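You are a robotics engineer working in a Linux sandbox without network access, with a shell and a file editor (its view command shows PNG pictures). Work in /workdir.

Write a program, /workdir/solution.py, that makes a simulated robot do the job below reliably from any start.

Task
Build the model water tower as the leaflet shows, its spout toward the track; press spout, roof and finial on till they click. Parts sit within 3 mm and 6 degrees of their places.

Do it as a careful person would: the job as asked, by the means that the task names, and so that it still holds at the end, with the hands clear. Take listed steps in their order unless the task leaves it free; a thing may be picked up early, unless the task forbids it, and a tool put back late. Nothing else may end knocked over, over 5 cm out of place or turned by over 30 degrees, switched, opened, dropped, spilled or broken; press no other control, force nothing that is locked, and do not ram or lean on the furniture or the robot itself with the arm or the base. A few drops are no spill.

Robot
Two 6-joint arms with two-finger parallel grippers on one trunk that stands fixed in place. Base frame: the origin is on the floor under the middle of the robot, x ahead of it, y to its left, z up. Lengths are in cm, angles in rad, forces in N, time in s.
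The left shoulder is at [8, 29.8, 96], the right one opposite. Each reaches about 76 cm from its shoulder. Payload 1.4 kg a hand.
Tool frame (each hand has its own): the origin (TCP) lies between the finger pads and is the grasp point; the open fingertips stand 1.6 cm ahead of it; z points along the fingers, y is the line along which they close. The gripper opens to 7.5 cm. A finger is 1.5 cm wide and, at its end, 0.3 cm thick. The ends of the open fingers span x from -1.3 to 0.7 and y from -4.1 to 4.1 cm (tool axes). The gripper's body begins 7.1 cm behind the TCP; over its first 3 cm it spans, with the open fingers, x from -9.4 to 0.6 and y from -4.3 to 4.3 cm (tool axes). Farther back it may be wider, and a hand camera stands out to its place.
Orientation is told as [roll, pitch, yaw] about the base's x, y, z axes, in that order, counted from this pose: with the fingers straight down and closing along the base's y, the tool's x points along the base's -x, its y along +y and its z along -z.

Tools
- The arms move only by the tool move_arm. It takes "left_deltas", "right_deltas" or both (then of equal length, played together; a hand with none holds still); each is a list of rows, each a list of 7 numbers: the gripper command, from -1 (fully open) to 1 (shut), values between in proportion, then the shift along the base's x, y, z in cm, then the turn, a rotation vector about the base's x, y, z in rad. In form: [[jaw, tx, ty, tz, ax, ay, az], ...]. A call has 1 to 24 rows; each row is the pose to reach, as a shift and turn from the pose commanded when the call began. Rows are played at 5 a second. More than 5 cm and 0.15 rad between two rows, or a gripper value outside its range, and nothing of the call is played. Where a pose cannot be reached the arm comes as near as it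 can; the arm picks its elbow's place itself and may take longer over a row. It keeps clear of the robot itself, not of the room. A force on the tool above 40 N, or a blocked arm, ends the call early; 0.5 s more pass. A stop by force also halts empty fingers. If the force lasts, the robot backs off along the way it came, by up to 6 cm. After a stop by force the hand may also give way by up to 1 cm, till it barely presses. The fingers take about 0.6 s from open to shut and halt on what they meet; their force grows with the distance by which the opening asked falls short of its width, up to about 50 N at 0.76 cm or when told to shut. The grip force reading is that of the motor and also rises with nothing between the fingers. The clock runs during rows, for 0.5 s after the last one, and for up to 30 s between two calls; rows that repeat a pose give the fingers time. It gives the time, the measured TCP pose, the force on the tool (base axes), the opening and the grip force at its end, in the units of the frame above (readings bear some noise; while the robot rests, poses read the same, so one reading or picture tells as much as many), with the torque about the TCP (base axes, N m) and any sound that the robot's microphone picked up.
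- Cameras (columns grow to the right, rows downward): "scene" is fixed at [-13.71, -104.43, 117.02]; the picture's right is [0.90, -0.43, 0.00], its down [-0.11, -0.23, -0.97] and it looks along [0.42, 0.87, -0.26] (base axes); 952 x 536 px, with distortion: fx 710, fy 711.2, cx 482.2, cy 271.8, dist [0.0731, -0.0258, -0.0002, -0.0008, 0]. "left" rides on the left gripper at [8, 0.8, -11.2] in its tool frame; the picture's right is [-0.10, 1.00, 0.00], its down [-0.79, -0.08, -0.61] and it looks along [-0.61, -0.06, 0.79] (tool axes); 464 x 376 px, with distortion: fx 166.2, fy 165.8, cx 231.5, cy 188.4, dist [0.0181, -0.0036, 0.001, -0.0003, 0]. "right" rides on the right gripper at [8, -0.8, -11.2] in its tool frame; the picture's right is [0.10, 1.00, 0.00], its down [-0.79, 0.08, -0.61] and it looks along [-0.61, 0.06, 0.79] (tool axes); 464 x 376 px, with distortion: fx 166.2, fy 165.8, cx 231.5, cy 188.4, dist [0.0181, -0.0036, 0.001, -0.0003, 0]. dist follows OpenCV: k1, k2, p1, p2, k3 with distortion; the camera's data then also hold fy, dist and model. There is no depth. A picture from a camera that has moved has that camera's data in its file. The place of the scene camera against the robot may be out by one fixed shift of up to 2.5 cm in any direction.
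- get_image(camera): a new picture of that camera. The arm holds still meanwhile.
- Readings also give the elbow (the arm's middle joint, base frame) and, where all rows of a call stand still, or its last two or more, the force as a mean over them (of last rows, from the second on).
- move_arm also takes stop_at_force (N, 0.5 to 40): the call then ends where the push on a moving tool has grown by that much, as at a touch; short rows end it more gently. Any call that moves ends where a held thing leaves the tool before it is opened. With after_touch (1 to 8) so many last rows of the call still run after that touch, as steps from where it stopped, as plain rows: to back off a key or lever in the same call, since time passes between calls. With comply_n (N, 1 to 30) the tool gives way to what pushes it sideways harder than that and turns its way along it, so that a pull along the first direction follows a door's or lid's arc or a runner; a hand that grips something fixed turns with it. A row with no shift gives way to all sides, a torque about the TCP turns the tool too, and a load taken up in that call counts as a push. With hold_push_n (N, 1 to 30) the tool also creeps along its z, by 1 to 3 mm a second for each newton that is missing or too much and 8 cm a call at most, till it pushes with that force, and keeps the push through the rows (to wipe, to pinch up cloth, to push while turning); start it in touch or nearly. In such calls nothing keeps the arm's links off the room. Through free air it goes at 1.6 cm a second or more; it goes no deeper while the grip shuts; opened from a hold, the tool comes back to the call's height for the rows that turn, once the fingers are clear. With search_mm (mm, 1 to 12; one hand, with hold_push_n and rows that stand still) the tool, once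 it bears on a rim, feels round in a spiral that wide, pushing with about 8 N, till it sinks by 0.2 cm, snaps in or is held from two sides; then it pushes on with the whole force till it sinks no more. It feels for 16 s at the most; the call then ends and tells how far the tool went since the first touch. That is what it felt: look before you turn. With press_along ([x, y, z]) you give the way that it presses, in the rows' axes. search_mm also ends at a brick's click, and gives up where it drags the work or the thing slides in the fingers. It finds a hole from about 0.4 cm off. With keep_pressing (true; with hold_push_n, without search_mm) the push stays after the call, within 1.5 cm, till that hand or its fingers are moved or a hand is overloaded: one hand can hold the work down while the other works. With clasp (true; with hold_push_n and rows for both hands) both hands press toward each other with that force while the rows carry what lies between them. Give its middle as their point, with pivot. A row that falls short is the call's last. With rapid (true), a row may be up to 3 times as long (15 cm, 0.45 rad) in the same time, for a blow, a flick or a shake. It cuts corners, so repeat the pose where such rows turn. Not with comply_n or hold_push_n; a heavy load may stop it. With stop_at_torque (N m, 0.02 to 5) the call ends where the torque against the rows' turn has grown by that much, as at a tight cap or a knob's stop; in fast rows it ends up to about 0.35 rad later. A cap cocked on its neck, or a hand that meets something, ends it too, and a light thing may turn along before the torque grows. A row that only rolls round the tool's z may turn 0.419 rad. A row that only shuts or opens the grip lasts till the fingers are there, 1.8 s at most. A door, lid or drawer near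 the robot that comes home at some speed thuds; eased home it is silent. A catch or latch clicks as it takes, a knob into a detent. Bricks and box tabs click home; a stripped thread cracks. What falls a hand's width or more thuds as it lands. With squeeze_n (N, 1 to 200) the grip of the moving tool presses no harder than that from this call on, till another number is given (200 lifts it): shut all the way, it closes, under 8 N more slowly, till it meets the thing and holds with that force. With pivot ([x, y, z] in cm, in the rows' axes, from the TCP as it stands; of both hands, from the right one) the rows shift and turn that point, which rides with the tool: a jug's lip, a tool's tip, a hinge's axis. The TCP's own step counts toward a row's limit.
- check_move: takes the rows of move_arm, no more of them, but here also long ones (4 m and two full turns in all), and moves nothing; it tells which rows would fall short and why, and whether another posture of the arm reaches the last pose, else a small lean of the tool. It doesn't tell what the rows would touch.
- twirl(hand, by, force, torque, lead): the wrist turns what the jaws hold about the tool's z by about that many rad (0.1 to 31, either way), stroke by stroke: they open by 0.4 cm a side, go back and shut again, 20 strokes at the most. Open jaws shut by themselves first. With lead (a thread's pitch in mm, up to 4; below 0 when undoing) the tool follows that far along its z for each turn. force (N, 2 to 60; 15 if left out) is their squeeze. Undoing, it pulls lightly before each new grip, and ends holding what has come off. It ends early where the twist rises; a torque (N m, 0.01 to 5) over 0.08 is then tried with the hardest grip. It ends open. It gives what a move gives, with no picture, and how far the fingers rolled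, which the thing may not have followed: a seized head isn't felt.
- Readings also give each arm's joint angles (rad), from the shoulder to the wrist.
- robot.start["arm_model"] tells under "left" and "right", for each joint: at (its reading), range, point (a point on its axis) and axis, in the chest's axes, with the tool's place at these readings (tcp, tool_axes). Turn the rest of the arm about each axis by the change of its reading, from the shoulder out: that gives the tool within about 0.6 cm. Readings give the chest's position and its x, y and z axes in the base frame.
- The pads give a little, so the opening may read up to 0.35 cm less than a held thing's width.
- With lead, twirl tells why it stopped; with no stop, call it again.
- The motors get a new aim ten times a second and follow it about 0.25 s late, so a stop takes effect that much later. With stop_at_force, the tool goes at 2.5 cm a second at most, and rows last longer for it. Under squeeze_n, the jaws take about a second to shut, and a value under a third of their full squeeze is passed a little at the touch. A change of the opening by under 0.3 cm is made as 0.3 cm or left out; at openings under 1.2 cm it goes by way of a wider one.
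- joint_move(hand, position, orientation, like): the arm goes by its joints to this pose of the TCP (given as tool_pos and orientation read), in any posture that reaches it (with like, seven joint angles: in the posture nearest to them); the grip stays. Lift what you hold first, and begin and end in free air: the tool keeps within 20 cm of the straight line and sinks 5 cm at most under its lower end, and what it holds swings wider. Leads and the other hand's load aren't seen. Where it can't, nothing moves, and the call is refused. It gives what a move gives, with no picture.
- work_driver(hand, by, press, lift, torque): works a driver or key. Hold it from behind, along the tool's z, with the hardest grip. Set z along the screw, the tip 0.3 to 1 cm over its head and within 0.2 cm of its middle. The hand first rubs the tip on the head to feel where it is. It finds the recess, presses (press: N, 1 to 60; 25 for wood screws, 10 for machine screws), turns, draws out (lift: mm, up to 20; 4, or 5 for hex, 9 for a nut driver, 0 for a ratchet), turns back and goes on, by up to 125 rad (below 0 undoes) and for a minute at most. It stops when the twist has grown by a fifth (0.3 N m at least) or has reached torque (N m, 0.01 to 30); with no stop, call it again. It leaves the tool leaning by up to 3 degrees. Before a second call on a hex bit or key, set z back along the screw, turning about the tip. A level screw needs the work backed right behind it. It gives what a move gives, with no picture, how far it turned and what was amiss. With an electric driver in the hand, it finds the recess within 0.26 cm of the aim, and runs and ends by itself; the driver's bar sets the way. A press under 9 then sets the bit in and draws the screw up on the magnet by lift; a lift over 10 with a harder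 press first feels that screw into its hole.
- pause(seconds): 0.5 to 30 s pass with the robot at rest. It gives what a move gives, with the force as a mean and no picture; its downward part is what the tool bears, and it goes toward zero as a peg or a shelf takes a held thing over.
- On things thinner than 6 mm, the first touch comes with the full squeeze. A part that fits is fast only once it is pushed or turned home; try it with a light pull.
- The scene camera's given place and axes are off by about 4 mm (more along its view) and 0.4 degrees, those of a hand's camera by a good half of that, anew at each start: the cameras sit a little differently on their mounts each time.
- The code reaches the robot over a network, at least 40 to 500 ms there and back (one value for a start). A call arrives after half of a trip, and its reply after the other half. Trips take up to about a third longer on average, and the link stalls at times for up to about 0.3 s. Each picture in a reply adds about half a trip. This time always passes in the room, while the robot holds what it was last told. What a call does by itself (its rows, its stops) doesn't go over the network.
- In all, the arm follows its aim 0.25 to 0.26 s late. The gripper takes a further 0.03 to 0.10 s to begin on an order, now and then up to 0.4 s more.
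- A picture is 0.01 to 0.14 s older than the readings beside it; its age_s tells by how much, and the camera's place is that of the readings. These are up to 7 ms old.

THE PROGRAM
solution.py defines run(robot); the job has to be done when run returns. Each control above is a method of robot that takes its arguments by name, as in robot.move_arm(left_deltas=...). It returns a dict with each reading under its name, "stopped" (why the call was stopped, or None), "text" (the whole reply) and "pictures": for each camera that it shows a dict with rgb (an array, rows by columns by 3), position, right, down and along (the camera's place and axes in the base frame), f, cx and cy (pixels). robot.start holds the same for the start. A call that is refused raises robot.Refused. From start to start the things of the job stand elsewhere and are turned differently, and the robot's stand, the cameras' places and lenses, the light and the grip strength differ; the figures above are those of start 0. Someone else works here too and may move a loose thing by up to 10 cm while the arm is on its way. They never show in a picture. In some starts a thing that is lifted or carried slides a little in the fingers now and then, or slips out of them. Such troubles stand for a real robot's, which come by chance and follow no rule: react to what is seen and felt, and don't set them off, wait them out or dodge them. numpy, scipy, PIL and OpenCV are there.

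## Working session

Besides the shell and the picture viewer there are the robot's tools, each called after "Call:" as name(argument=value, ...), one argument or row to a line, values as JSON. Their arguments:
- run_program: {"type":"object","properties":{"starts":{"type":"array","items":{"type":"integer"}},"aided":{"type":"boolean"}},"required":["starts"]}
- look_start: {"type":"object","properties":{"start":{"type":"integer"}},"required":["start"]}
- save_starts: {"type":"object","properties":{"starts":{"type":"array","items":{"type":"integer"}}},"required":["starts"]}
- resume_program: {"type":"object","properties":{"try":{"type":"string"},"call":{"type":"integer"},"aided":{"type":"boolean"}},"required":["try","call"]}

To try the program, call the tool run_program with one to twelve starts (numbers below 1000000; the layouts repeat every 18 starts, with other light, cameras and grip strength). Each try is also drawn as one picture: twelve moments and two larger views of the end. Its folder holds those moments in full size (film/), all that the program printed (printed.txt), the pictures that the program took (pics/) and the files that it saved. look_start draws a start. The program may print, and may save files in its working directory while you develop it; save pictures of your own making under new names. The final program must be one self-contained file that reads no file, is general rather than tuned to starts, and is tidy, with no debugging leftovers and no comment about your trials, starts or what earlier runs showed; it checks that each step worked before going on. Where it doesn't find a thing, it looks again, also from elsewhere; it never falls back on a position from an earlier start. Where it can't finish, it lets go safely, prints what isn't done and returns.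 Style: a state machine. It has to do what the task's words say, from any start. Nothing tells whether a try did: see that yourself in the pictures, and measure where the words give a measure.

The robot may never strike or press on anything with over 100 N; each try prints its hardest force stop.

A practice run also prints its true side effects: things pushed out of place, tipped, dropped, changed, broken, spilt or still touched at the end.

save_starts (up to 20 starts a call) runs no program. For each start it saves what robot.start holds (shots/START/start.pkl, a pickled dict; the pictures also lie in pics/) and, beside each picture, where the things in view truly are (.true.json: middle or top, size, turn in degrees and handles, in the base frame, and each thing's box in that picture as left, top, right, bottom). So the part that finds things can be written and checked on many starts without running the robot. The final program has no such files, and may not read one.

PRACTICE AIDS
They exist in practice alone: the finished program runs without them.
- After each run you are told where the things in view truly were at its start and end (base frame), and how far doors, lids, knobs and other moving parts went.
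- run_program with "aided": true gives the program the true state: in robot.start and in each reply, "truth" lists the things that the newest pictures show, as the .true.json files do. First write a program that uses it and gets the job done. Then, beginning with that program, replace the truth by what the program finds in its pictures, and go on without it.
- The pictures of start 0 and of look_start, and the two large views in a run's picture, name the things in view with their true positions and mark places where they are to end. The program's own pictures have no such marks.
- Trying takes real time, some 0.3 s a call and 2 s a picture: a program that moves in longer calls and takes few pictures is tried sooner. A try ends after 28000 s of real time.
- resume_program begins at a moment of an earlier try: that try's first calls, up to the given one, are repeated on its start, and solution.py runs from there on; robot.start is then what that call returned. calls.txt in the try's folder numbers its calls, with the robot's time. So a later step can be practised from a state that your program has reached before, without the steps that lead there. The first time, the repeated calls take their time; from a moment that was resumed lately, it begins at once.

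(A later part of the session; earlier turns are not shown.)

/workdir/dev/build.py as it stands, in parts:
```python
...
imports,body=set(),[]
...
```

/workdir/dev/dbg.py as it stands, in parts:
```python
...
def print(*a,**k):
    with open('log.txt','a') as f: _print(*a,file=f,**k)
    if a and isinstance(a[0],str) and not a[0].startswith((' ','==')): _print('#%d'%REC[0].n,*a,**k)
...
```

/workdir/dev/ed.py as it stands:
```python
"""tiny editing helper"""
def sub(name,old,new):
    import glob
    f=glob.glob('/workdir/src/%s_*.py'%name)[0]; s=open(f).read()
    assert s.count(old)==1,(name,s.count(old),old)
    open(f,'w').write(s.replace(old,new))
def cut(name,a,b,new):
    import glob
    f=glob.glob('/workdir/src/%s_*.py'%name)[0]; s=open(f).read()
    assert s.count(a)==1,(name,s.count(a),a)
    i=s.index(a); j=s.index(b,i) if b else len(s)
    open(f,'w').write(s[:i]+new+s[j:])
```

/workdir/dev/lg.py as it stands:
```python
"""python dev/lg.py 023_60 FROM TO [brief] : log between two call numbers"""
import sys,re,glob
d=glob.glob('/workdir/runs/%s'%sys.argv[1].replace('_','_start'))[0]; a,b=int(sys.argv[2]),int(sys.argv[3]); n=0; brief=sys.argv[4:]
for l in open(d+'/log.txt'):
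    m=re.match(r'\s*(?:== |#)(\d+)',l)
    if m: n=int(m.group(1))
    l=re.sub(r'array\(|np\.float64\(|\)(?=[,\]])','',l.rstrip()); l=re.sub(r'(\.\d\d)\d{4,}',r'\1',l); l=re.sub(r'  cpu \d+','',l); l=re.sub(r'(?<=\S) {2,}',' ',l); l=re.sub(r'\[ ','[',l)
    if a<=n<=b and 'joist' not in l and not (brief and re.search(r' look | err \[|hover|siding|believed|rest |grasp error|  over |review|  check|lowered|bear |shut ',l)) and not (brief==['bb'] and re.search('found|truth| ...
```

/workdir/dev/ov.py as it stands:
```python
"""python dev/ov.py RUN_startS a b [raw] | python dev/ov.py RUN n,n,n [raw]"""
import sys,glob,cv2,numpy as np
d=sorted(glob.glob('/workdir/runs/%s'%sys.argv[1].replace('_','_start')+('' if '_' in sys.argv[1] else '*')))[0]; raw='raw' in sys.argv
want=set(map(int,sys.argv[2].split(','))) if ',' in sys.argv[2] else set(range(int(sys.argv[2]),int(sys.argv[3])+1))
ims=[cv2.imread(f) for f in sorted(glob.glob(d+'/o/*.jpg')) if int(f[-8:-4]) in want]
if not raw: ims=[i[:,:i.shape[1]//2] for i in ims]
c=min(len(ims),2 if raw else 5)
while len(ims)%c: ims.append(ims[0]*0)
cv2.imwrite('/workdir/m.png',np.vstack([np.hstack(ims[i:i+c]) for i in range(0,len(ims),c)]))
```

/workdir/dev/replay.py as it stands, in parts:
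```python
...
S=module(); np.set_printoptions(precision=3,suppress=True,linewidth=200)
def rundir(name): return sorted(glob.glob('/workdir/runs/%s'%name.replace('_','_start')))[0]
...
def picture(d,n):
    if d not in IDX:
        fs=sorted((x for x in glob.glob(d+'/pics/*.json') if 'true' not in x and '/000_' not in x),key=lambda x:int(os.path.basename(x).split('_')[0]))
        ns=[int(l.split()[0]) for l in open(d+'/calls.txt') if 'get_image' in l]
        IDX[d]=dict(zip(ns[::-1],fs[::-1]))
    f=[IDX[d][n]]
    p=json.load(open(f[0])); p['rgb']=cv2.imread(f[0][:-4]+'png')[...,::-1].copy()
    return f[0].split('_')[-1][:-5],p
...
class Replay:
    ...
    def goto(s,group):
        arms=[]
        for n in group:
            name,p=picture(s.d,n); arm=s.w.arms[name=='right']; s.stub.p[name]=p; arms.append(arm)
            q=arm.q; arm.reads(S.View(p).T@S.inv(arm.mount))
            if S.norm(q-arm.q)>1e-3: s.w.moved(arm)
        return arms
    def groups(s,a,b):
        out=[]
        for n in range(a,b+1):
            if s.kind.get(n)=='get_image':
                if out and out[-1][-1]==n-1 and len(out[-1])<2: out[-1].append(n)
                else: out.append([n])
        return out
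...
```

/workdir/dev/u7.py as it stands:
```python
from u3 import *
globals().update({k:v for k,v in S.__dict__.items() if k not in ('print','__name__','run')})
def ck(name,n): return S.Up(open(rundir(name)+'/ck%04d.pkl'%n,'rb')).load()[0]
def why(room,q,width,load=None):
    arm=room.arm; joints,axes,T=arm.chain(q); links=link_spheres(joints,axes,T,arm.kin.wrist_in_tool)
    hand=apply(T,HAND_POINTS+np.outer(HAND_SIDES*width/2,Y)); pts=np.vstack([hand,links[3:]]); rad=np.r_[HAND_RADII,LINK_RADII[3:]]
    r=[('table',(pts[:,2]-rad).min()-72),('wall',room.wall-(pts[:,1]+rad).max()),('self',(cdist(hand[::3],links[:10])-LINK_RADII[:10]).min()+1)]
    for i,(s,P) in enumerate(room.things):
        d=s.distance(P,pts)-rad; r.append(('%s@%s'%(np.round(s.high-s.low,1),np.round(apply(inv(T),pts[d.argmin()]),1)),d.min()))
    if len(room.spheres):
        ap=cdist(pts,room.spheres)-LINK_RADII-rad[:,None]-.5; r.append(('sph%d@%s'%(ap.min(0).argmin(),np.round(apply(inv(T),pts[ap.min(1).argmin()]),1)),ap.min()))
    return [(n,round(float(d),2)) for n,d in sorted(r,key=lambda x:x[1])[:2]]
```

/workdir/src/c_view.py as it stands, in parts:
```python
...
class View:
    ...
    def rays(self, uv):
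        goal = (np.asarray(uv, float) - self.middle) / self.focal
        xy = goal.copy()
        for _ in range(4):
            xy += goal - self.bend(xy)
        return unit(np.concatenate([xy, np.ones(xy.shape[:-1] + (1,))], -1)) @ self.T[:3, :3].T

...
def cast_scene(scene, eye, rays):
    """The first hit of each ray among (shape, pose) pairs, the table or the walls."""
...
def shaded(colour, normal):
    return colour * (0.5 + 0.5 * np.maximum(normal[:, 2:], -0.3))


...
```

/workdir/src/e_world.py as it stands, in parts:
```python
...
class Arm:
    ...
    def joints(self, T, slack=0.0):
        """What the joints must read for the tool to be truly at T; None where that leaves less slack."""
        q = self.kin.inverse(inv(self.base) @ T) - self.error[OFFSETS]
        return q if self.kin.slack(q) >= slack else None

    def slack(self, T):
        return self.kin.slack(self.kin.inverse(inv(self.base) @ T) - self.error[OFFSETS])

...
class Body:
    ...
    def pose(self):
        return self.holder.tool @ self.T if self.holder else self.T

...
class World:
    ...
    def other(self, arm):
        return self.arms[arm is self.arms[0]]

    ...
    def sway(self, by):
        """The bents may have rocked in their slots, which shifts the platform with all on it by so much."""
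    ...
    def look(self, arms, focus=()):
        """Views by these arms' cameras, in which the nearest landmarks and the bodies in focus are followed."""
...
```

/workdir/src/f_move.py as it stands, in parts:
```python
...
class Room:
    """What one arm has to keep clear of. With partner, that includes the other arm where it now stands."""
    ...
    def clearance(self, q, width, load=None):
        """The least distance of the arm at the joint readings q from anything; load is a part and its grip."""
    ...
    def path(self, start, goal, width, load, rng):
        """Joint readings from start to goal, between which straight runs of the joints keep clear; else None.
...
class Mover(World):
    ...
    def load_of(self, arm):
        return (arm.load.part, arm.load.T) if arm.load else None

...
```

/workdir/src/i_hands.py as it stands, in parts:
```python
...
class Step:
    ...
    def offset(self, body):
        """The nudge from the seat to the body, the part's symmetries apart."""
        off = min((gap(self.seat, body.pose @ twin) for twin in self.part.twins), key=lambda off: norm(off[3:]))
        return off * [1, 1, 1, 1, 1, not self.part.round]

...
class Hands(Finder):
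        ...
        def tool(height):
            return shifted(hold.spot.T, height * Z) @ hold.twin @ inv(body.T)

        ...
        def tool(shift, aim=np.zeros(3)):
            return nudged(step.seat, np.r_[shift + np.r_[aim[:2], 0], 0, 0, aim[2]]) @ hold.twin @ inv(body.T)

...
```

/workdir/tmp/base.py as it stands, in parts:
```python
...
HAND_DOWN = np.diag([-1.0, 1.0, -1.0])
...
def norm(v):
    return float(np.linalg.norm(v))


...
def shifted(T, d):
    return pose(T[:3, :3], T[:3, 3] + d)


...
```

```bash
cd /workdir/dev; export OMP_NUM_THREADS=1; cat > /tmp/t9.py <<'EOF'
import sys; sys.path.insert(0,'/workdir/dev')
from u7 import *
for name,n in (('028_59',257),('028_60',264)):
    w=ck(name,n); arm=w.arms[0]; print(arm.tool.round(2))
    room, load = Room(w, arm, partner=False), w.load_of(arm)
    inward = shifted(arm.tool, (np.clip(arm.tool[1, 3], -16, 16) - arm.tool[1, 3]) * Y)
    for shift in sorted(itertools.product((0, -9), (0, -11, 11), (3, 8, 14)), key=norm):
        T=shifted(inward, shift); q=arm.joints(T,-9)
        print(shift, round(float(arm.slack(T)),2), q.round(2), round(room.clearance(q,arm.width,load),1))
    T=pose(HAND_DOWN,[34,12,104]); print(arm.slack(T),arm.joints(T,-9))
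EOF
python /tmp/t9.py | head -24; python ov.py 028_59 227,228,249,253; cp ../m.png /tmp/m1.png 2>/dev/null; ls m.png ../m.png
```

```text
[[-1.    0.01  0.   29.01]
 [ 0.01  1.   -0.01 30.76]
 [-0.   -0.01 -1.   99.78]
 [ 0.    0.    0.    1.  ]]
(0, 0, 3) 0.02 [0.49 0.16 1.45 1.51 1.61 0.46] 5.4
(0, 0, 8) -0.2 [0.49 0.23 1.17 1.73 1.61 0.46] 4.4
(-9, 0, 3) 0.03 [ 0.66 -0.13  1.75  1.5   1.61  0.63] 5.3
(0, -11, 3) -0.06 [0.75 0.44 1.09 1.6  1.61 0.72] 4.8
(0, 11, 3) 0.04 [0.13 0.04 1.59 1.5  1.61 0.1 ] 5.3
(-9, 0, 8) -0.17 [ 0.66 -0.07  1.5   1.7   1.61  0.63] 4.3
(0, -11, 8) -0.36 [0.75 0.57 0.67 1.89 1.61 0.72] 3.5
(0, 11, 8) -0.18 [0.13 0.1  1.33 1.71 1.61 0.1 ] 4.3
(0, 0, 14) -0.59 [0.49 0.46 0.54 2.13 1.61 0.46] 1.4
(-9, -11, 3) 0.02 [0.95 0.17 1.44 1.51 1.61 0.91] 5.2
(-9, 11, 3) -0.01 [ 0.19 -0.29  1.88  1.54  1.61  0.15] 5.1
(-9, -11, 8) -0.2 [0.95 0.24 1.15 1.73 1.61 0.91] 4.2
(-9, 11, 8) -0.2 [ 0.19 -0.23  1.63  1.74  1.61  0.15] 4.2
(-9, 0, 14) -0.44 [0.66 0.06 1.09 1.98 1.61 0.63] 3.2
(0, -11, 14) -1.0 [0.75  nan  nan  nan 1.61 0.72] nan
(0, 11, 14) -0.49 [0.13 0.26 0.85 2.03 1.61 0.1 ] 0.4
(-9, -11, 14) -0.61 [0.95 0.48 0.5  2.14 1.61 0.91] 2.3
(-9, 11, 14) -0.45 [ 0.18 -0.11  1.25  1.99  1.61  0.15] 1.0
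-0.13298226887945064 [0.527 0.463 1.006 1.669 1.613 0.5  ]
[[-1.   -0.    0.   28.96]
../m.pngls: cannot access 'm.png': No such file or directory
```

View /workdir/m.png

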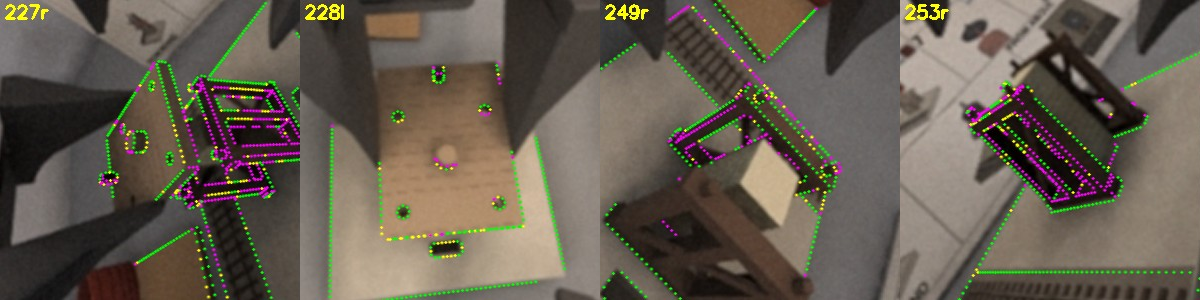

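```bash
cd /workdir; python dev/lg.py 028_17 128 176 | cut -c1-170; python dev/ov.py 028_17 143,147,150,153
```

```text
   #128 look l foo[0.57/187] tan[0.61/99] bent[0.61/19]
   #129 look r foo[0.72/298] tan[0.84/49] bent[0.57/99 s9]
         bent err [0.09 0.19 -0.32] y-180 t0
  hover [-0.044 0.041 0. ] [-0.065 0.009 0.925 -0.001 0.003 -0.002]
     over 0.15 sunk -0.00 [0.1 -0.1 0.5]
     over 0.4 sunk 0.21 [-0.2 0. 0.9]
     over 0.7 sunk 0.37 [-3.1 -2.8 3.7]
     home sunk 0.45 [2.8 2.8 10.4]
   #135 look l foo[0.59/188] tan[0.62/99] bent[0.45/29]
   #136 look r foo[0.72/299] tan[0.89/50] bent[0.55/102 s23]
         bent err [0.1 0.18 -0.44] y-179 t1
  hover [0.007 -0.085 0.015] [0.005 -0.074 1.099 -0.02 0.013 0.012]
     over 0.15 sunk 0.21 [-0.4 0.5 1.4]
     over 0.4 sunk 0.44 [-0.4 -0.1 1.3]
     home sunk 0.56 [2. 3.7 11.5]
== 139 RELEASE bent
== 142 CHECK bent
   #143 look l foo[0.55/222] tan[0.60/99] bent[!0.16/92 s9]
   #144 look r foo[0.80/282] tan[0.90/55] bent[!0.29/73]
         bent err [-1.62 -3.18 2.9 ] y-181 t90
  check [-0.111 -0.144 0.345 -0.023 0.013 0.013] lean 0.00
   #147 look l foo[0.54/216] bent[!0.19/162]
         bent err [-1.62 -3.18 2.9 ] y-181 t90
  check [-0.109 -0.142 0.345 -0.023 0.013 0.012] lean 0.00
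   #151 look l foo[0.66/236] tre[0.73/156] bent[!0.18/64]
         bent err [-1.61 -3.18 2.9 ] y-181 t90
  check [-0.106 -0.142 0.346 -0.023 0.013 0.013] lean 0.00
   #153 look l foo[0.74/229] tan[0.73/124] bent[!0.33/89]
         bent err [-1.62 -3.17 2.9 ] y-181 t90
  check [-0.115 -0.129 0.349 -0.023 0.013 0.014] lean 0.00
check: the bent is not where it was
== 153 RECOVER bent
== 153 SURVEY bent
      review footing 0.93/42 0.65/251 0.81/65 0.79/208
      review trestle rack 0.83/112 0.82/96 0.86/218 0.73/219
      review tank rack 0.77/37 0.78/110 0.00/0! 0.83/54
      review leaflet 0.82/93 0.63/92 0.90/77 0.75/31
      review ladder 0.66/83 0.69/111 0.72/85 0.87/23
      review bent 0.00/0! 0.00/0! 0.81/50 0.73/49
      review frost casing 0.00/0! 0.00/0! 0.62/28 0.62/34
      review platform 0.00/0! 0.79/79 0.00/0! 0.00/0!
      review bent 0.00/0! 0.57/39 0.00/0! 0.00/0!
      review tank 0.73/135 0.66/63 0.00/0! 0.00/0!
      review roof 0.00/0! 0.67/51 0.00/0! 0.51/34
      review spout 0.00/0! 0.00/0! 0.00/0! 0.72/29
      review finial 0.00/0! 0.00/0! 0.74/27 0.56/20
== 170 CHOOSE bent
== 170 INSPECT bent
   #172 look l foo[0.68/221] tan[0.77/116]
   #175 look l foo[0.58/261] tan[0.70/16]
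      believed (-33, 'bent', [34.082, 10.042, 77.172], [0.054, 0.262, 0.964], '0.27/54! 0.25/127!')
      found 106 bent [34.767 10.782 74.383] [0.47 0.882 0.022] 0.46/163 0.42/133
      found 39 bent [34.438 10.329 74.452] [-0.473 -0.881 -0.033] 0.38/152! 0.35/135!
inspect: the bent has moved
== 175 RECOVER bent
== 175 CHOOSE bent
== 175 INSPECT bent
```

View /workdir/m.png

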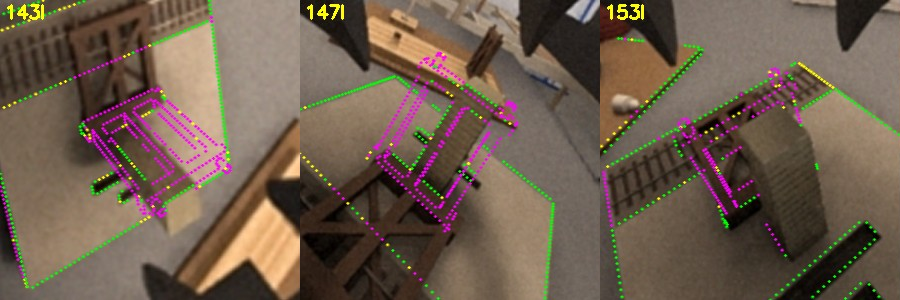

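```bash
cd /workdir; python dev/lg.py 028_17 92 129 | cut -c1-170; python dev/ov.py 028_17 113,114,128,129,135,136
```

```text
   #93 look r tre[0.83/164] foo[0.84/243] bent[0.63/125]
         bent err [-0.05 -0.06 -0.05] y-243 t0
== 93 PLAN bent
   plan [('right', [37.1, -13.3, 82.2], [0.09, -0. , -1. ], 5.08, None, ('right', [33.1, 7.6, 80.4], [0.05, 0.11, -0.99], 5.08, 6.78] 0.00
== 93 FIT bent
   #96 look r foo[0.76/258] tan[0.74/50] bent[0.57/125]
         bent err [0.01 -0.01 -0.11] y-181 t2
   #103 look l foo[0.57/208] tan[0.65/99] bent[0.56/30]
   #104 look r foo[0.80/291] tan[0.87/65] bent[0.55/113]
         bent err [-0.03 0.06 -0.05] y-181 t2
   #106 look l foo[0.60/193] tan[0.65/99] bent[0.42/32 s25]
   #107 look r foo[0.75/303 s14] tan[0.88/51] bent[0.56/98]
         bent err [0.13 0.13 -0.14] y-180 t1
   #109 look l foo[0.58/191] tan[0.60/99] bent[0.46/26 s17]
   #110 look r foo[0.69/301 s12] tan[0.87/51] bent[0.51/97]
         bent err [0.18 0.14 -0.24] y-180 t0
   #112 look l foo[0.58/187] tan[0.65/99] bent[0.67/17]
   #113 look r foo[0.66/296] tan[0.87/50] bent[0.52/101]
         bent err [0.11 0.21 -0.33] y-180 t0
  hover [0. 0. 0.] [0.089 0.034 1.109 -0.001 -0.006 0.002]
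   #115 look l foo[0.58/186] tan[0.62/99] bent[0.74/16]
   #116 look r foo[0.70/293] tan[0.86/48] bent[0.54/97 s11]
         bent err [0.13 0.16 -0.36] y-180 t1
  hover [0. 0. 0.] [-0.013 -0.041 0.986 -0.007 -0.001 0.001]
     over 0.15 sunk 0.08 [0.5 1. 1.2]
     over 0.4 sunk 0.27 [2.8 2.8 2.6]
     over 0.7 sunk 0.33 [2.4 3.4 7. ]
     home sunk 0.43 [2.3 3.6 10.8]
   #122 look l foo[0.59/187] tan[0.62/99] bent[0.64/17]
   #123 look r foo[0.69/291] tan[0.85/47] bent[0.53/99 s12]
         bent err [0.05 0.17 -0.33] y-180 t0
  hover [0. 0. 0.] [-0.02 -0.034 1.017 -0.009 0.005 0.001]
     over 0.15 sunk 0.08 [0.2 -0.8 0.3]
     over 0.4 sunk 0.31 [-0.4 1.9 1.6]
     home sunk 0.45 [2.8 3.9 11.7]
   #128 look l foo[0.57/187] tan[0.61/99] bent[0.61/19]
   #129 look r foo[0.72/298] tan[0.84/49] bent[0.57/99 s9]
         bent err [0.09 0.19 -0.32] y-180 t0
  hover [-0.044 0.041 0. ] [-0.065 0.009 0.925 -0.001 0.003 -0.002]
     over 0.15 sunk -0.00 [0.1 -0.1 0.5]
     over 0.4 sunk 0.21 [-0.2 0. 0.9]
     over 0.7 sunk 0.37 [-3.1 -2.8 3.7]
     home sunk 0.45 [2.8 2.8 10.4]
```

View /workdir/m.png

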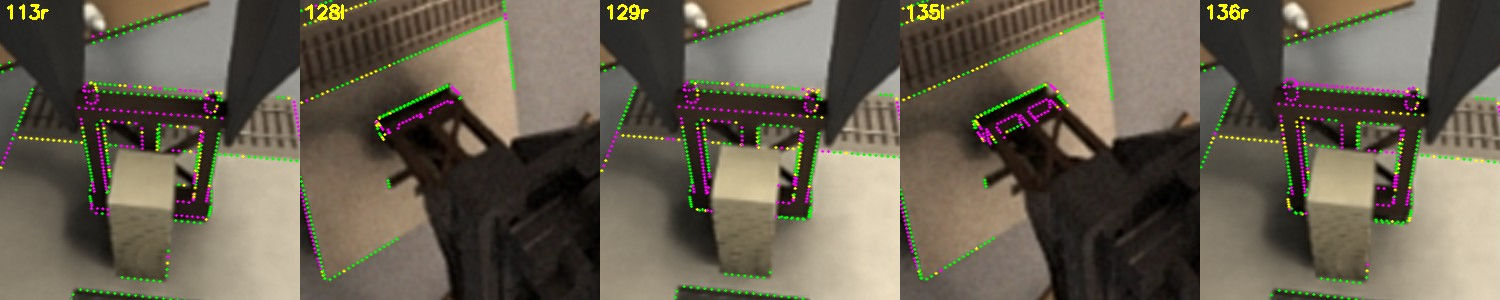

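```bash
cd /workdir; cat src/c_view.py; sed -n 30,80p dev/replay.py
```

```text
from b_shape import *
from scipy.spatial.distance import cdist

# ----------------------------------------------------------------------------
# Pictures, and the fit of a shape's edges to them
# ----------------------------------------------------------------------------
TABLE_Z = 72.0
TABLE_GREY = np.array([150.0, 150.0, 150.0])


def lookup(image, uv, how=cv2.INTER_LINEAR):
    flat = uv.reshape(-1, 2).astype(np.float32)
    grid = np.pad(flat, ((0, -len(flat) % 256 or 256), (0, 0))).reshape(-1, 256, 2)
    out = cv2.remap(image, grid, None, how, borderMode=cv2.BORDER_REPLICATE)
    return out.reshape((-1,) + image.shape[2:])[:len(flat)].reshape(uv.shape[:-1] + image.shape[2:])


class View:
    """One picture with its lens. T is the camera's pose; its axes are right, down and along."""

    def __init__(self, picture):
        self.rgb = np.asarray(picture["rgb"], np.float32)[..., :3]
        self.size = np.array(self.rgb.shape[1::-1])
        self.focal = np.array([picture["f"], picture.get("fy", picture["f"])], float)
        self.middle = np.array([picture["cx"], picture["cy"]], float) - 0.45
        self.dist = np.array(picture.get("dist", np.zeros(5)), float)
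        u, _, vt = np.linalg.svd(np.column_stack([picture[k] for k in ("right", "down", "along")]))
        self.T = pose(u @ vt, picture["position"])
        self.smooth = cv2.GaussianBlur(self.rgb, (0, 0), 0.5)
        self.du = cv2.Scharr(self.smooth, -1, 1, 0) / 32
        self.dv = cv2.Scharr(self.smooth, -1, 0, 1) / 32
        self.grain = max(0.35, 1.1 * float(np.median(np.abs(self.du.mean(2)))))

    def bend(self, xy):
        k1, k2, p1, p2, k3 = self.dist
        x, y = xy[..., 0], xy[..., 1]
        r2 = np.minimum(x * x + y * y, 5.0)
        k = 1 + r2 * (k1 + r2 * (k2 + r2 * k3))
        return np.stack([x * k + 2 * p1 * x * y + p2 * (r2 + 2 * x * x),
                         y * k + 2 * p2 * x * y + p1 * (r2 + 2 * y * y)], -1)

    def project(self, points):
        c = (points - self.T[:3, 3]) @ self.T[:3, :3]
        depth = np.maximum(c[..., 2:], 0.05)
        return self.bend(np.clip(c[..., :2] / depth, -9, 9)) * self.focal + self.middle

    def rays(self, uv):
        goal = (np.asarray(uv, float) - self.middle) / self.focal
        xy = goal.copy()
        for _ in range(4):
            xy += goal - self.bend(xy)
        return unit(np.concatenate([xy, np.ones(xy.shape[:-1] + (1,))], -1)) @ self.T[:3, :3].T

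    def on_level(self, uv, z):
        rays = self.rays(uv)
        return self.T[:3, 3] + rays * ((z - self.T[2, 3]) / np.minimum(rays[..., 2:], -1e-3))

    def inside(self, uv, border=3):
        return ((uv > border) & (uv < self.size - 1 - border)).all(-1)

    def pixel_rates(self, points, normals):
        """How many pixels each point's picture moves along its 2-D normal for a shift of 1 cm."""
        uv = self.project(points)
        return np.stack([((self.project(points + 0.01 * a) - uv) * normals).sum(-1) for a in (X, Y, Z)], -1) / 0.01


def cast_scene(scene, eye, rays):
    """The first hit of each ray among (shape, pose) pairs, the table or the walls."""
    down = rays[:, 2] < -0.25
    depth = np.where(down, (TABLE_Z - 0.6 - eye[2]) / np.minimum(rays[:, 2], -0.25), 500.0)
    colour = np.where(down[:, None], TABLE_GREY, np.nan)
    normal = np.tile(Z, (len(rays), 1))
    for shape, T in scene:
        d, c, n = shape.cast(T, eye, rays)
        first = d < depth
        depth[first], colour[first], normal[first] = d[first], c[first], n[first]
    return depth, colour, normal


def shaded(colour, normal):
    return colour * (0.5 + 0.5 * np.maximum(normal[:, 2:], -0.3))


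class Edges:
    """The edges of a shape that a view should show, with the step in colour expected across each.
    Their weights are low for creases that hardly show, and are shared among edges that crowd in the picture."""

    def __init__(self, view, shape, T, scene=(), blockers=()):
        eye = view.T[:3, 3]
        local, tangents, weights = shape.outline(apply(inv(T), eye))
        points = apply(T, local)
        uv = view.project(points)
        along = (view.project(points + 0.02 * tangents @ T[:3, :3].T) - uv) / 0.02
        reach = np.linalg.norm(points - eye, axis=1)
        keep = view.inside(uv) & (np.linalg.norm(along, axis=1) > 0.2 * view.focal[0] / reach)
        keep &= (reach > 2.5) & (weights > 0)
        rays, slack = unit(points - eye), 0.06 + 0.004 * reach
        keep[keep] = shape.cast(T, eye, rays[keep])[0] > (reach - slack)[keep]
        for other, place in scene:
            keep[keep] = other.cast(place, eye, rays[keep])[0] > (reach - slack - 0.1)[keep]
        for other, place, grow in blockers:
            keep[keep] = other.cast(place, eye, rays[keep], grow)[0] > (reach - slack - 1.6 * grow)[keep]
        normals = unit(along[keep] @ [[0, 1], [-1, 0]])
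        everything = [(shape, T)] + list(scene) + [b[:2] for b in blockers]
        sides = np.vstack([uv[keep] + 0.7 * normals, uv[keep] - 0.7 * normals])
        depth, colour, facing = cast_scene(everything, eye, view.rays(sides))
        n = len(normals)
        lit = shaded(colour, facing)
        step, level = lit[:n] - lit[n:], (lit[:n] + lit[n:]).mean(1) / 2
        same = (colour[:n] == colour[n:]).all(1)
        crease = (facing[:n] * facing[n:]).sum(1) < 0.8
        real = ~same | crease | (np.abs(depth[:n] - depth[n:]) > 1.0)
        strength = np.nan_to_num(np.linalg.norm(step, axis=1) / (1.73 * level), nan=0.2)
        self.sure = (np.clip((strength - 0.2) / 0.25, 0, 1) * np.where(same, 0.8, 1.0))[real]
        self.bold = np.minimum(0.2 + 2 * strength, 1)[real]
        self.step = unit(np.nan_to_num(step))[real]
        hue = np.nan_to_num(unit(colour[:n]) - unit(colour[n:]))[real]
        self.hue = unit(hue) * np.clip(np.linalg.norm(hue, axis=1, keepdims=True) / 0.12 - 0.3, 0, 1)
        self.view, self.local, self.uv, self.normals = view, local[keep][real], uv[keep][real], normals[real]
        faint = np.clip((level / 120) ** 2, 0.15, 1) * (0.15 + 1.2 * np.minimum(strength, 0.3))
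        weights = (weights[keep] * np.where(same, faint, 1.0))[real]
        self.weights = weights ** 2 / (np.exp(-0.5 * cdist(self.uv, self.uv, "sqeuclidean")) @ weights)

    def rates(self, T, about):
        """How many pixels each edge moves along its normal for a nudge of the pose T about a point."""
        points = apply(T, self.local)
        rates = self.view.pixel_rates(points, self.normals)
        return np.hstack([rates, np.cross(points - about, rates)])

    def bias(self, T, about, warp=0.0):
        """The covariance of such a nudge that remains however many edges are found: they are found with a bias,
        which tells most in depth. warp is an angle by which the view as a whole may be off."""
        points = apply(T, self.local)
        middle, size = points.mean(0), 2 * math.sqrt(self.uv.var(0).sum()) + 0.1
        ray = middle - self.view.T[:3, 3]
        cov = spread(0.09 * norm(ray) / self.view.focal[0], 0.25 / size) + spread(warp * norm(ray), warp)
        cov[:3, :3] += np.outer(ray, ray) * (0.3 / size) ** 2
        return carry(about - middle) @ cov @ carry(about - middle).T

    def promise(self, T, about):
        """The information on such a nudge that the edges are likely to give."""
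        if len(self.uv) < 8:
            return np.zeros((6, 6))
        rates = self.rates(T, about)
        info = (rates.T * self.weights * self.bold) @ rates * 3
        return np.linalg.solve(np.eye(6) + info @ self.bias(T, about), info)

    def response(self, uv):
        """How much the picture looks like each edge at the pixels uv (edge by candidate by 2), in grey levels."""
        view, n = self.view, self.normals[:, None]
        du, dv = lookup(view.du, uv, cv2.INTER_CUBIC), lookup(view.dv, uv, cv2.INTER_CUBIC)
        across = du * n[..., :1] + dv * n[..., 1:]
        askew = np.linalg.norm(dv * n[..., :1] - du * n[..., 1:], axis=-1)
        size = np.linalg.norm(across, axis=-1)
        signed = (across * self.step[:, None]).sum(-1)
        tone = unit(lookup(view.smooth, uv))
        tint = ((across - tone * (across * tone).sum(-1, keepdims=True)) * self.hue[:, None]).sum(-1)
        sure = self.sure[:, None]
        value = sure * np.maximum(signed, 0.15 * size) + (1 - sure) * size + 1.5 * tint
        return np.maximum(value, 0) * size ** 2 / (size ** 2 + 2 * askew ** 2 + 1e-6) / 1.73

    def peaks(self, T, span):
        """The response's summits along each edge's normal, at half pixels within the span:
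        their offsets (to a fraction of a pixel) and how clear each is (0 to 1)."""
        offsets = np.arange(-span - 0.5, span + 0.6, 0.5)
        where = self.view.project(apply(T, self.local))[:, None] + offsets[:, None] * self.normals[:, None]
        response = self.response(where) * self.view.inside(where, 1)
        left, mid, right = response[:, :-2], response[:, 1:-1], response[:, 2:]
        top = (mid >= left) & (mid > right)
        fine = offsets[1:-1] + 0.25 * (left - right) / np.minimum(left + right - 2 * mid, -1e-6) * top
        clear = mid ** 2 / (mid ** 2 + (3.0 * self.view.grain + 1.0) ** 2)
        return fine, top * clear * (mid / (response.max(1, keepdims=True) + 1e-6)) ** 0.25


def search_pose(outlines, T, cov, rng, tries=1500):
    """The pose within the spread cov at which the edges of these views agree best with their pictures,
    found by sampling and narrowing."""
    root = np.linalg.cholesky(cov + 1e-12 * np.eye(6))
    rates = np.vstack([edges.rates(T, T[:3, 3]) for edges in outlines]) @ root
    blur = float(np.percentile(np.linalg.norm(rates, axis=1), 80)) if len(rates) > 7 else 0
    if blur < 0.7:
        return T
    span = min(30, math.ceil(3 * blur + 2))
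    clear = np.vstack([edges.peaks(T, span)[1] for edges in outlines]).astype(np.float32)
    weights = np.concatenate([edges.weights for edges in outlines])
    pick = np.argsort(-weights * rng.uniform(0.3, 1, len(weights)))[:250]
    clear, rates, weights = clear[pick], rates[pick], weights[pick] / weights[pick].sum()
    rows, best = np.arange(len(pick))[:, None], rng.normal(size=(tries, 6)) * 1.2
    best[0] = 0
    width = max(0.7, blur / 4)
    while True:
        reach = int(4 * width) + 1
        kernel = np.exp(-0.5 * (np.arange(-reach, reach + 1) / (2 * width)) ** 2)
        padded = np.pad(clear, ((0, 0), (reach, reach)))
        table = np.max([k * padded[:, i:i + clear.shape[1]] for i, k in enumerate(kernel)], axis=0)
        table = np.pad(table - table.mean(1, keepdims=True), ((0, 0), (1, 1)))
        step = np.linalg.cholesky(np.linalg.inv(np.eye(6) * 2 + (rates.T * weights) @ rates * 3 / width ** 2))
        for _ in range(3):
            index = np.clip(np.rint((rates @ best.T + span) * 2).astype(int) + 1, 0, table.shape[1] - 1)
            score = weights @ table[rows, index] - 0.004 * (best ** 2).sum(1)
            elite = best[np.argsort(-score)[:tries // 12]]
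            best = np.vstack([elite] + [elite + rng.normal(size=elite.shape) @ step.T for _ in range(7)])
        if width <= 0.7:
            return nudged(T, root @ best[0])
        width = max(0.7, width / 1.8)


class Fit:
    """A shape's pose fitted to one view, given the pose prior with the spread cov.
    A hint is a pose and a spread about it, to which the search is confined.

    info and pull give the picture's own evidence about a nudge d of T: 0.5 d' info d - pull' d is its cost.
    count is the weight of the edges in sight, match the share of it that was found,
    surprise the squared distance of T from the prior in standard deviations.
    """

    def __init__(self, view, shape, prior, cov, scene, blockers, rng, hint=None):
        self.T, self.match, self.count, self.surprise = hint[0] if hint else prior, 0.0, 0.0, 0.0
        edges = Edges(view, shape, self.T, scene, blockers)
        hold = np.linalg.inv(cov + 1e-12 * np.eye(6))
        self.T = search_pose([edges], self.T, np.linalg.inv(hold + np.linalg.inv(hint[1])) if hint else cov, rng)
        for widths in ((1.5, 1.0), (0.8, 0.6, 0.5, 0.5)):
            if len(edges.uv) and np.abs(view.project(apply(self.T, edges.local)) - edges.uv).max() > 0.7:
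                edges = Edges(view, shape, self.T, scene, blockers)
            if len(edges.uv) < 8:
                return
            (fine, clear), rates = edges.peaks(self.T, 3.5), edges.rates(self.T, self.T[:3, 3])
            rows, d, away = np.arange(len(fine)), np.zeros(6), gap(prior, self.T)
            for width in np.repeat(widths, 2):
                trust = clear / (1 + ((fine - (rates @ d)[:, None]) / width) ** 2 / 2) ** 2
                chosen = trust.argmax(1)
                found, w = fine[rows, chosen], trust[rows, chosen] * edges.weights / 0.4 ** 2
                self.info = (rates.T * w) @ rates
                d = np.linalg.solve(self.info + hold, rates.T @ (w * found) - hold @ away)
            self.T, self.pull = nudged(self.T, d), rates.T @ (w * (found - rates @ d))
        self.edges, self.trust = edges, trust[rows, chosen]
        self.count = float(edges.weights.sum())
        self.match = float(edges.weights @ self.trust) / self.count / shape.clarity
        self.surprise = float(gap(prior, self.T) @ hold @ gap(prior, self.T))

    @property
    def good(self):
        return self.count > 6 and self.match > 0.4 and self.surprise < 40

    @property
    def worth(self):
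        """How much the picture speaks for the fit, beyond what edges are met by chance."""
        return self.count * (self.match - 0.3) - 0.25 * self.surprise


def overall(fits):
    """The share of the edges in sight that all these fits found."""
    return sum(fit.count * fit.match for fit in fits) / (sum(fit.count for fit in fits) + 1e-6)
            a.robot=s.stub
            if not hasattr(a,'rested'): a.rested=a.q
            if not hasattr(a,'lens'):
                p=json.load(open(s.d+'/pics/000_%s.json'%a.name)); p['rgb']=np.zeros((376,464,3)); a.lens=S.View(p)
    def goto(s,group):
        arms=[]
        for n in group:
            name,p=picture(s.d,n); arm=s.w.arms[name=='right']; s.stub.p[name]=p; arms.append(arm)
            q=arm.q; arm.reads(S.View(p).T@S.inv(arm.mount))
            if S.norm(q-arm.q)>1e-3: s.w.moved(arm)
        return arms
    def groups(s,a,b):
        out=[]
        for n in range(a,b+1):
            if s.kind.get(n)=='get_image':
                if out and out[-1][-1]==n-1 and len(out[-1])<2: out[-1].append(n)
                else: out.append([n])
        return out
fits_text=S.fits_text
def sheet(ims,c,name='/workdir/m.png'):
    ims=list(ims)
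    while len(ims)%c: ims.append(ims[0]*0)
    cv2.imwrite(name,np.vstack([np.hstack(ims[i:i+c]) for i in range(0,len(ims),c)])[...,::-1])
```

```bash
cd /workdir/dev; export OMP_NUM_THREADS=1; cat > v10.py <<'EOF'
"""python v10.py TAG RUN... : replays the FIT states, errors of the held body against its base at the hover looks"""
from replay import *
import pickle,time
S.print=lambda *a,**k:None
def truths(d):
    out={}
    with open(d+'/truth.pkl','rb') as f:
        while True:
            try: n,t=pickle.load(f); out[n]=t
            except EOFError: return out
def err(T,n,b):
    for m in range(n,n-3,-1):
        c=T.get(m,{}).get(b.name)
        if c: return b.centre-min(c,key=lambda t:S.norm(t[0]-b.centre))[0]
res=[]
for name in sys.argv[2:]:
    d=rundir(name); T=truths(d)
    marks=[(int(m.group(1)),m.group(2)) for m in re.finditer(r'^== (\d+) (\w+)',open(d+'/log.txt').read(),re.M)]
    for (a,st),(b,_) in zip(marks,marks[1:]):
        if st!='FIT': continue
        r=Replay(name,a); w=r.w; step,body=w.step,w.body; t=time.process_time()
        if r.state!='FIT' or not body.holder: continue
        w.other(body.holder).width=7.5; w.sway(.1); es=[]
        for g in r.groups(a+1,b)[:9]:
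            vs=w.look(r.goto(g),step.bases+[body])
            e=err(T,g[-1],body); f=[err(T,g[-1],x) for x in step.bases]
            if e is not None and all(x is not None for x in f) and step.offset(body)[2]<step.mouth+.7: es.append(e-np.mean(f,0))
        if es:
            e=np.mean(es[:4],0); res.append((name,a,body.name,e)); print(name,a,body.name,e.round(2),'%.0fs'%(time.process_time()-t),flush=True)
pickle.dump(res,open('/tmp/v10_%s.pkl'%sys.argv[1],'wb'))
EOF
(python v10.py a1 028_17 028_62 028_59 028_60 > /tmp/a1.txt 2>&1 & python v10.py a2 028_69 028_16 > /tmp/a2.txt 2>&1; wait); cat /tmp/a1.txt /tmp/a2.txt
```

```text
028_17 41 frost casing [ 0.07 -0.01  0.12] 2s
028_17 93 bent [ 0.06  0.09 -0.23] 2s
028_17 193 bent [ 0.04  0.08 -0.01] 2s
028_17 320 bent [0.03 0.05 0.01] 2s
028_17 436 bent [ 0.01  0.03 -0.02] 1s
028_17 479 platform [-0.03 -0.   -0.01] 2s
028_62 63 frost casing [-0.04 -0.    0.02] 1s
028_62 117 bent [ 0.09  0.01 -0.12] 1s
028_62 166 bent [ 0.04 -0.06 -0.03] 1s
028_62 219 platform [ 0.04 -0.04 -0.04] 3s
028_62 317 spout [-0.01 -0.06 -0.11] 2s
028_62 390 tank [-0.03  0.05  0.08] 1s
028_62 441 roof [ 0.01 -0.07  0.01] 1s
028_62 489 finial [0.06 0.01 0.06] 1s
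028_62 564 ladder [-0.03  0.43 -0.08] 1s
028_62 764 ladder [ 0.15 -0.08 -0.24] 1s
028_59 73 frost casing [ 0.   -0.03  0.05] 1s
028_59 127 bent [-0.08 -0.09 -0.04] 1s
028_59 175 bent [-0.03 -0.14 -0.04] 2s
028_60 48 frost casing [-0.05 -0.04  0.05] 2s
028_60 123 bent [-0.07 -0.07  0.  ] 3s
028_60 179 bent [-0.03 -0.02 -0.03] 2s
028_69 95 frost casing [-0.05 -0.05  0.04] 2s
028_69 152 bent [-0.02  0.03  0.  ] 2s
028_69 202 bent [-0.1   0.02  0.01] 2s
028_69 266 platform [ 0.01  0.03 -0.02] 2s
028_69 365 spout [ 0.12 -0.04  0.  ] 2s
028_69 447 tank [-0.02 -0.01  0.04] 2s
028_69 506 roof [ 0.04 -0.06  0.03] 1s
028_69 617 finial [0.03 0.02 0.17] 1s
028_69 742 ladder [-0.06 -0.05  0.04] 1s
028_16 60 frost casing [0.04 0.06 0.07] 2s
028_16 130 bent [ 0.04 -0.02 -0.09] 2s
028_16 200 bent [0.11 0.06 0.02] 2s
028_16 277 platform [ 0.01  0.01 -0.06] 2s
028_16 387 spout [-0.06 -0.01 -0.11] 2s
028_16 472 tank [ 0.05 -0.06 -0.03] 1s
028_16 524 roof [ 0.04  0.03 -0.12] 1s
028_16 682 finial [-0.06 -0.01  0.25] 1s
028_16 821 ladder [0.18 0.04 0.08] 2s
```

```bash
cd /workdir/dev; export OMP_NUM_THREADS=1; cat > v10s.sh <<'EOF'
(python v10.py ${1}1 028_17 028_62 028_59 028_60 023_55 023_64 023_60 022_0 $2 > /tmp/${1}1.txt 2>&1 & python v10.py ${1}2 028_69 028_16 023_62 023_69 022_3 022_4 022_7 $3 > /tmp/${1}2.txt 2>&1; wait); grep -h -A8 Traceback /tmp/${1}[12].txt | tail -5
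EOF
cat > v10c.py <<'EOF'
import sys,pickle,numpy as np
np.set_printoptions(precision=3,suppress=True)
R=[{r[:3]:r[3] for i in '12' for r in pickle.load(open('/tmp/v10_%s%s.pkl'%(t,i),'rb'))} for t in sys.argv[1:]]
keys=[k for k in R[0] if all(k in r for r in R)]
for p in sorted({k[2] for k in keys})+['']:
    ks=[k for k in keys if p in k[2]]; s='%-13s%3d'%(p,len(ks))
    for r in R:
        E=np.array([r[k] for k in ks]); h=np.hypot(E[:,0],E[:,1])
        s+=' | xy %.3f max %.2f z %.3f/%.3f max %.2f'%(np.sqrt((h**2).mean()),h.max(),E[:,2].mean(),E[:,2].std(),abs(E[:,2]).max())
    print(s)
for k in keys:
    if max(np.linalg.norm(r[k]) for r in R)>.24: print(k,*[r[k].round(2) for r in R])
EOF
time bash v10s.sh a
python - <<'EOF'
from ed import *
sub('c','''    Their weights are low for creases that hardly show, and are shared among edges that crowd in the picture."""
''','''    Their weights are low for creases that hardly show and where an edge of the background could pass for them,
    and are shared among edges that crowd in the picture."""
''')
sub('c','''        weights = (weights[keep] * np.where(same, faint, 1.0))[real]
''','''        behind = shaded(*cast_scene(scene, eye, view.rays(uv[keep] + [[[2.5]], [[-2.5]]] * normals).reshape(-1, 3))[1:])
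        rival = np.nan_to_num(behind[:n] - behind[n:])[real]
        rival = np.maximum((rival * self.step).sum(1), (1 - self.sure) * np.linalg.norm(rival, axis=1))
        rival *= ~same[real] / (np.linalg.norm(np.nan_to_num(step[real], nan=40), axis=1) + 15)
        weights = (weights[keep] * np.where(same, faint, 1.0))[real] / (1 + (rival / 0.4) ** 4)
''')
EOF
time bash v10s.sh b; python v10c.py a b
```

```text
bent          32 | xy 0.080 max 0.14 z -0.032/0.061 max 0.23 | xy 0.071 max 0.12 z 0.003/0.038 max 0.08
finial        10 | xy 0.055 max 0.07 z 0.179/0.055 max 0.25 | xy 0.054 max 0.08 z 0.183/0.060 max 0.26
frost casing  15 | xy 0.063 max 0.11 z 0.049/0.030 max 0.12 | xy 0.065 max 0.11 z 0.053/0.032 max 0.13
ladder        10 | xy 0.177 max 0.44 z 0.023/0.123 max 0.24 | xy 0.201 max 0.51 z 0.056/0.081 max 0.20
platform      14 | xy 0.049 max 0.10 z -0.021/0.033 max 0.07 | xy 0.054 max 0.10 z -0.016/0.039 max 0.07
roof          12 | xy 0.061 max 0.10 z -0.055/0.051 max 0.13 | xy 0.056 max 0.09 z -0.064/0.049 max 0.12
spout         12 | xy 0.074 max 0.13 z -0.049/0.052 max 0.13 | xy 0.073 max 0.12 z -0.051/0.048 max 0.13
tank          12 | xy 0.065 max 0.12 z 0.044/0.056 max 0.18 | xy 0.065 max 0.12 z 0.041/0.054 max 0.17
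             117 | xy 0.083 max 0.44 z 0.006/0.088 max 0.25 | xy 0.085 max 0.51 z 0.019/0.080 max 0.26
('028_17', 93, 'bent') [ 0.06  0.09 -0.23] [0.01 0.01 0.01]
('028_62', 564, 'ladder') [-0.03  0.43 -0.08] [-0.01  0.51 -0.06]
('028_62', 764, 'ladder') [ 0.15 -0.08 -0.24] [ 0.1  -0.07  0.01]
('023_60', 570, 'finial') [-0.04  0.01  0.23] [-0.04  0.01  0.24]
('022_0', 548, 'ladder') [-0.02  0.14  0.2 ] [-0.05  0.2   0.2 ]
('028_16', 682, 'finial') [-0.06 -0.01  0.25] [-0.06 -0.01  0.25]
('022_3', 431, 'finial') [ 0.05 -0.02  0.22] [ 0.02 -0.03  0.26]
real	1m40.731s
user	3m6.212s
sys	0m2.826s

real	1m35.807s
user	3m2.569s
sys	0m1.746s
```

```bash
cd /workdir; python dev/lg.py 028_62 545 610 | cut -c1-170 | grep -v "over 0"; python dev/ov.py 028_62 572,573,581,582,590,591
```

```text
   #550 look l tre[0.89/53] ladder[0.64/95]
         ladder err [-0.13 0.05 0.04] y-22 t0
   #552 look l tre[0.92/41] ladder[0.61/91]
         ladder err [-0.13 0.05 0.04] y-22 t0
   #554 look l tre[0.90/37] ladder[0.66/94]
         ladder err [-0.13 0.06 0.04] y-22 t0
  grasp error [-0.017 -0.054 0.043 -0.003 0.008 0.003]
  shut 0.24 0.3 [1.9 -1.8 -0.5]
   #558 look l ladder[0.58/85]
         ladder err [-0.12 -0.16 0.19] y-22 t0
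== 558 EXAMINE ladder
   #560 look l tre[0.85/11]
   #562 look r tre[0.73/214] foo[0.68/170]
   #564 look r tre[0.73/143] foo[0.64/37]
         ('footing', 1, 9.6, 26, 0.39, 0.64, 0.4, 'TAKEN')
      believed 171 ladder [32.752 -18.025 84.081] [-0.977 0.003 -0.215] 0.62/86 0.72/147 0.56/157
      found 13785 ladder [32.649 -9.903 86.132] [-0.425 -0.11 0.898] 0.00/0! 0.18/129! 0.07/122!
      found 820 ladder [32.807 -10.447 85.537] [-0.364 -0.054 0.93 ] 0.00/0! 0.20/139! 0.06/165!
== 564 PLAN ladder
   plan [('left', [32.8, -16.1, 90.2], [0.01, -0.98, -0.22], 0.24, None, ('left', [48.6, 5. , 85.7], [0.34, -0.92, -0.22], 0.24, 0.84] 4.97
== 564 FIT ladder
   #568 look l ladder[0.71/84]
         ladder err [0.49 0.45 -0.3 ] y-2 t0
   #572 look r foo[0.78/190 s12] tan[0.73/18] ladder[0.50/76]
   #573 look l foo[0.45/20] ladder[0.55/82]
         ladder err [0.14 0.29 -0.18] y-2 t0
   #575 look r foo[0.80/217] tan[0.76/18] ladder[0.80/38]
   #576 look l foo[0.57/39] ladder[0.54/85]
         ladder err [-0.04 0.28 -0.13] y-1 t1
   #578 look r foo[0.81/215] tan[0.81/16] ladder[0.71/44]
   #579 look l foo[0.66/49] ladder[0.49/84]
         ladder err [0.03 0.42 -0.13] y-1 t1
   #581 look r foo[0.80/216] tan[0.76/17] ladder[0.64/31 s12]
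   #582 look l foo[0.67/52] ladder[0.52/85]
         ladder err [-0.04 0.45 -0.07] y-1 t0
  hover [0. 0. 0.] [-0.051 -0.048 0.959 -0.013 -0.003 0.003]
   #587 look r foo[0.80/216] tan[0.76/17] ladder[0.59/53]
   #588 look l foo[0.69/53] ladder[0.50/85]
         ladder err [-0.09 0.42 -0.04] y-1 t1
  hover [0. 0. 0.] [-0.17 0.027 1.084 0.003 0.007 0.007]
   #590 look r foo[0.80/217] tan[0.76/17] ladder[0.82/42]
   #591 look l foo[0.68/49] ladder[0.54/85]
         ladder err [-0.12 0.34 -0.1 ] y-2 t1
  hover [0. 0. 0.] [-0.065 -0.032 1.232 0.007 0.002 0.006]
   #596 look r foo[0.81/217] tan[0.77/17] ladder[0.62/47]
   #597 look l foo[0.67/53] ladder[0.55/85]
         ladder err [-0.14 0.35 -0.02] y-2 t1
  hover [-0.044 0.041 0. ] [-0.097 0.089 1.008 0.007 0.004 0.007]
   #602 look r foo[0.80/217] tan[0.73/18] ladder[0.68/41]
   #603 look l foo[0.69/52] ladder[0.61/85]
         ladder err [-0.13 0.42 0.02] y0 t1
  hover [0.007 -0.085 0.037] [0.003 -0.032 1.053 -0.008 -0.01 0.035]
   #608 look r foo[0.80/218] tan[0.73/18] ladder[0.55/63]
   #609 look l foo[0.65/54] ladder[0.62/85]
         ladder err [-0.09 0.37 -0.04] y-4 t0
  hover [0.063 0.082 -0.037] [0.049 -0.045 1.084 -0.002 0.004 -0.024]
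```

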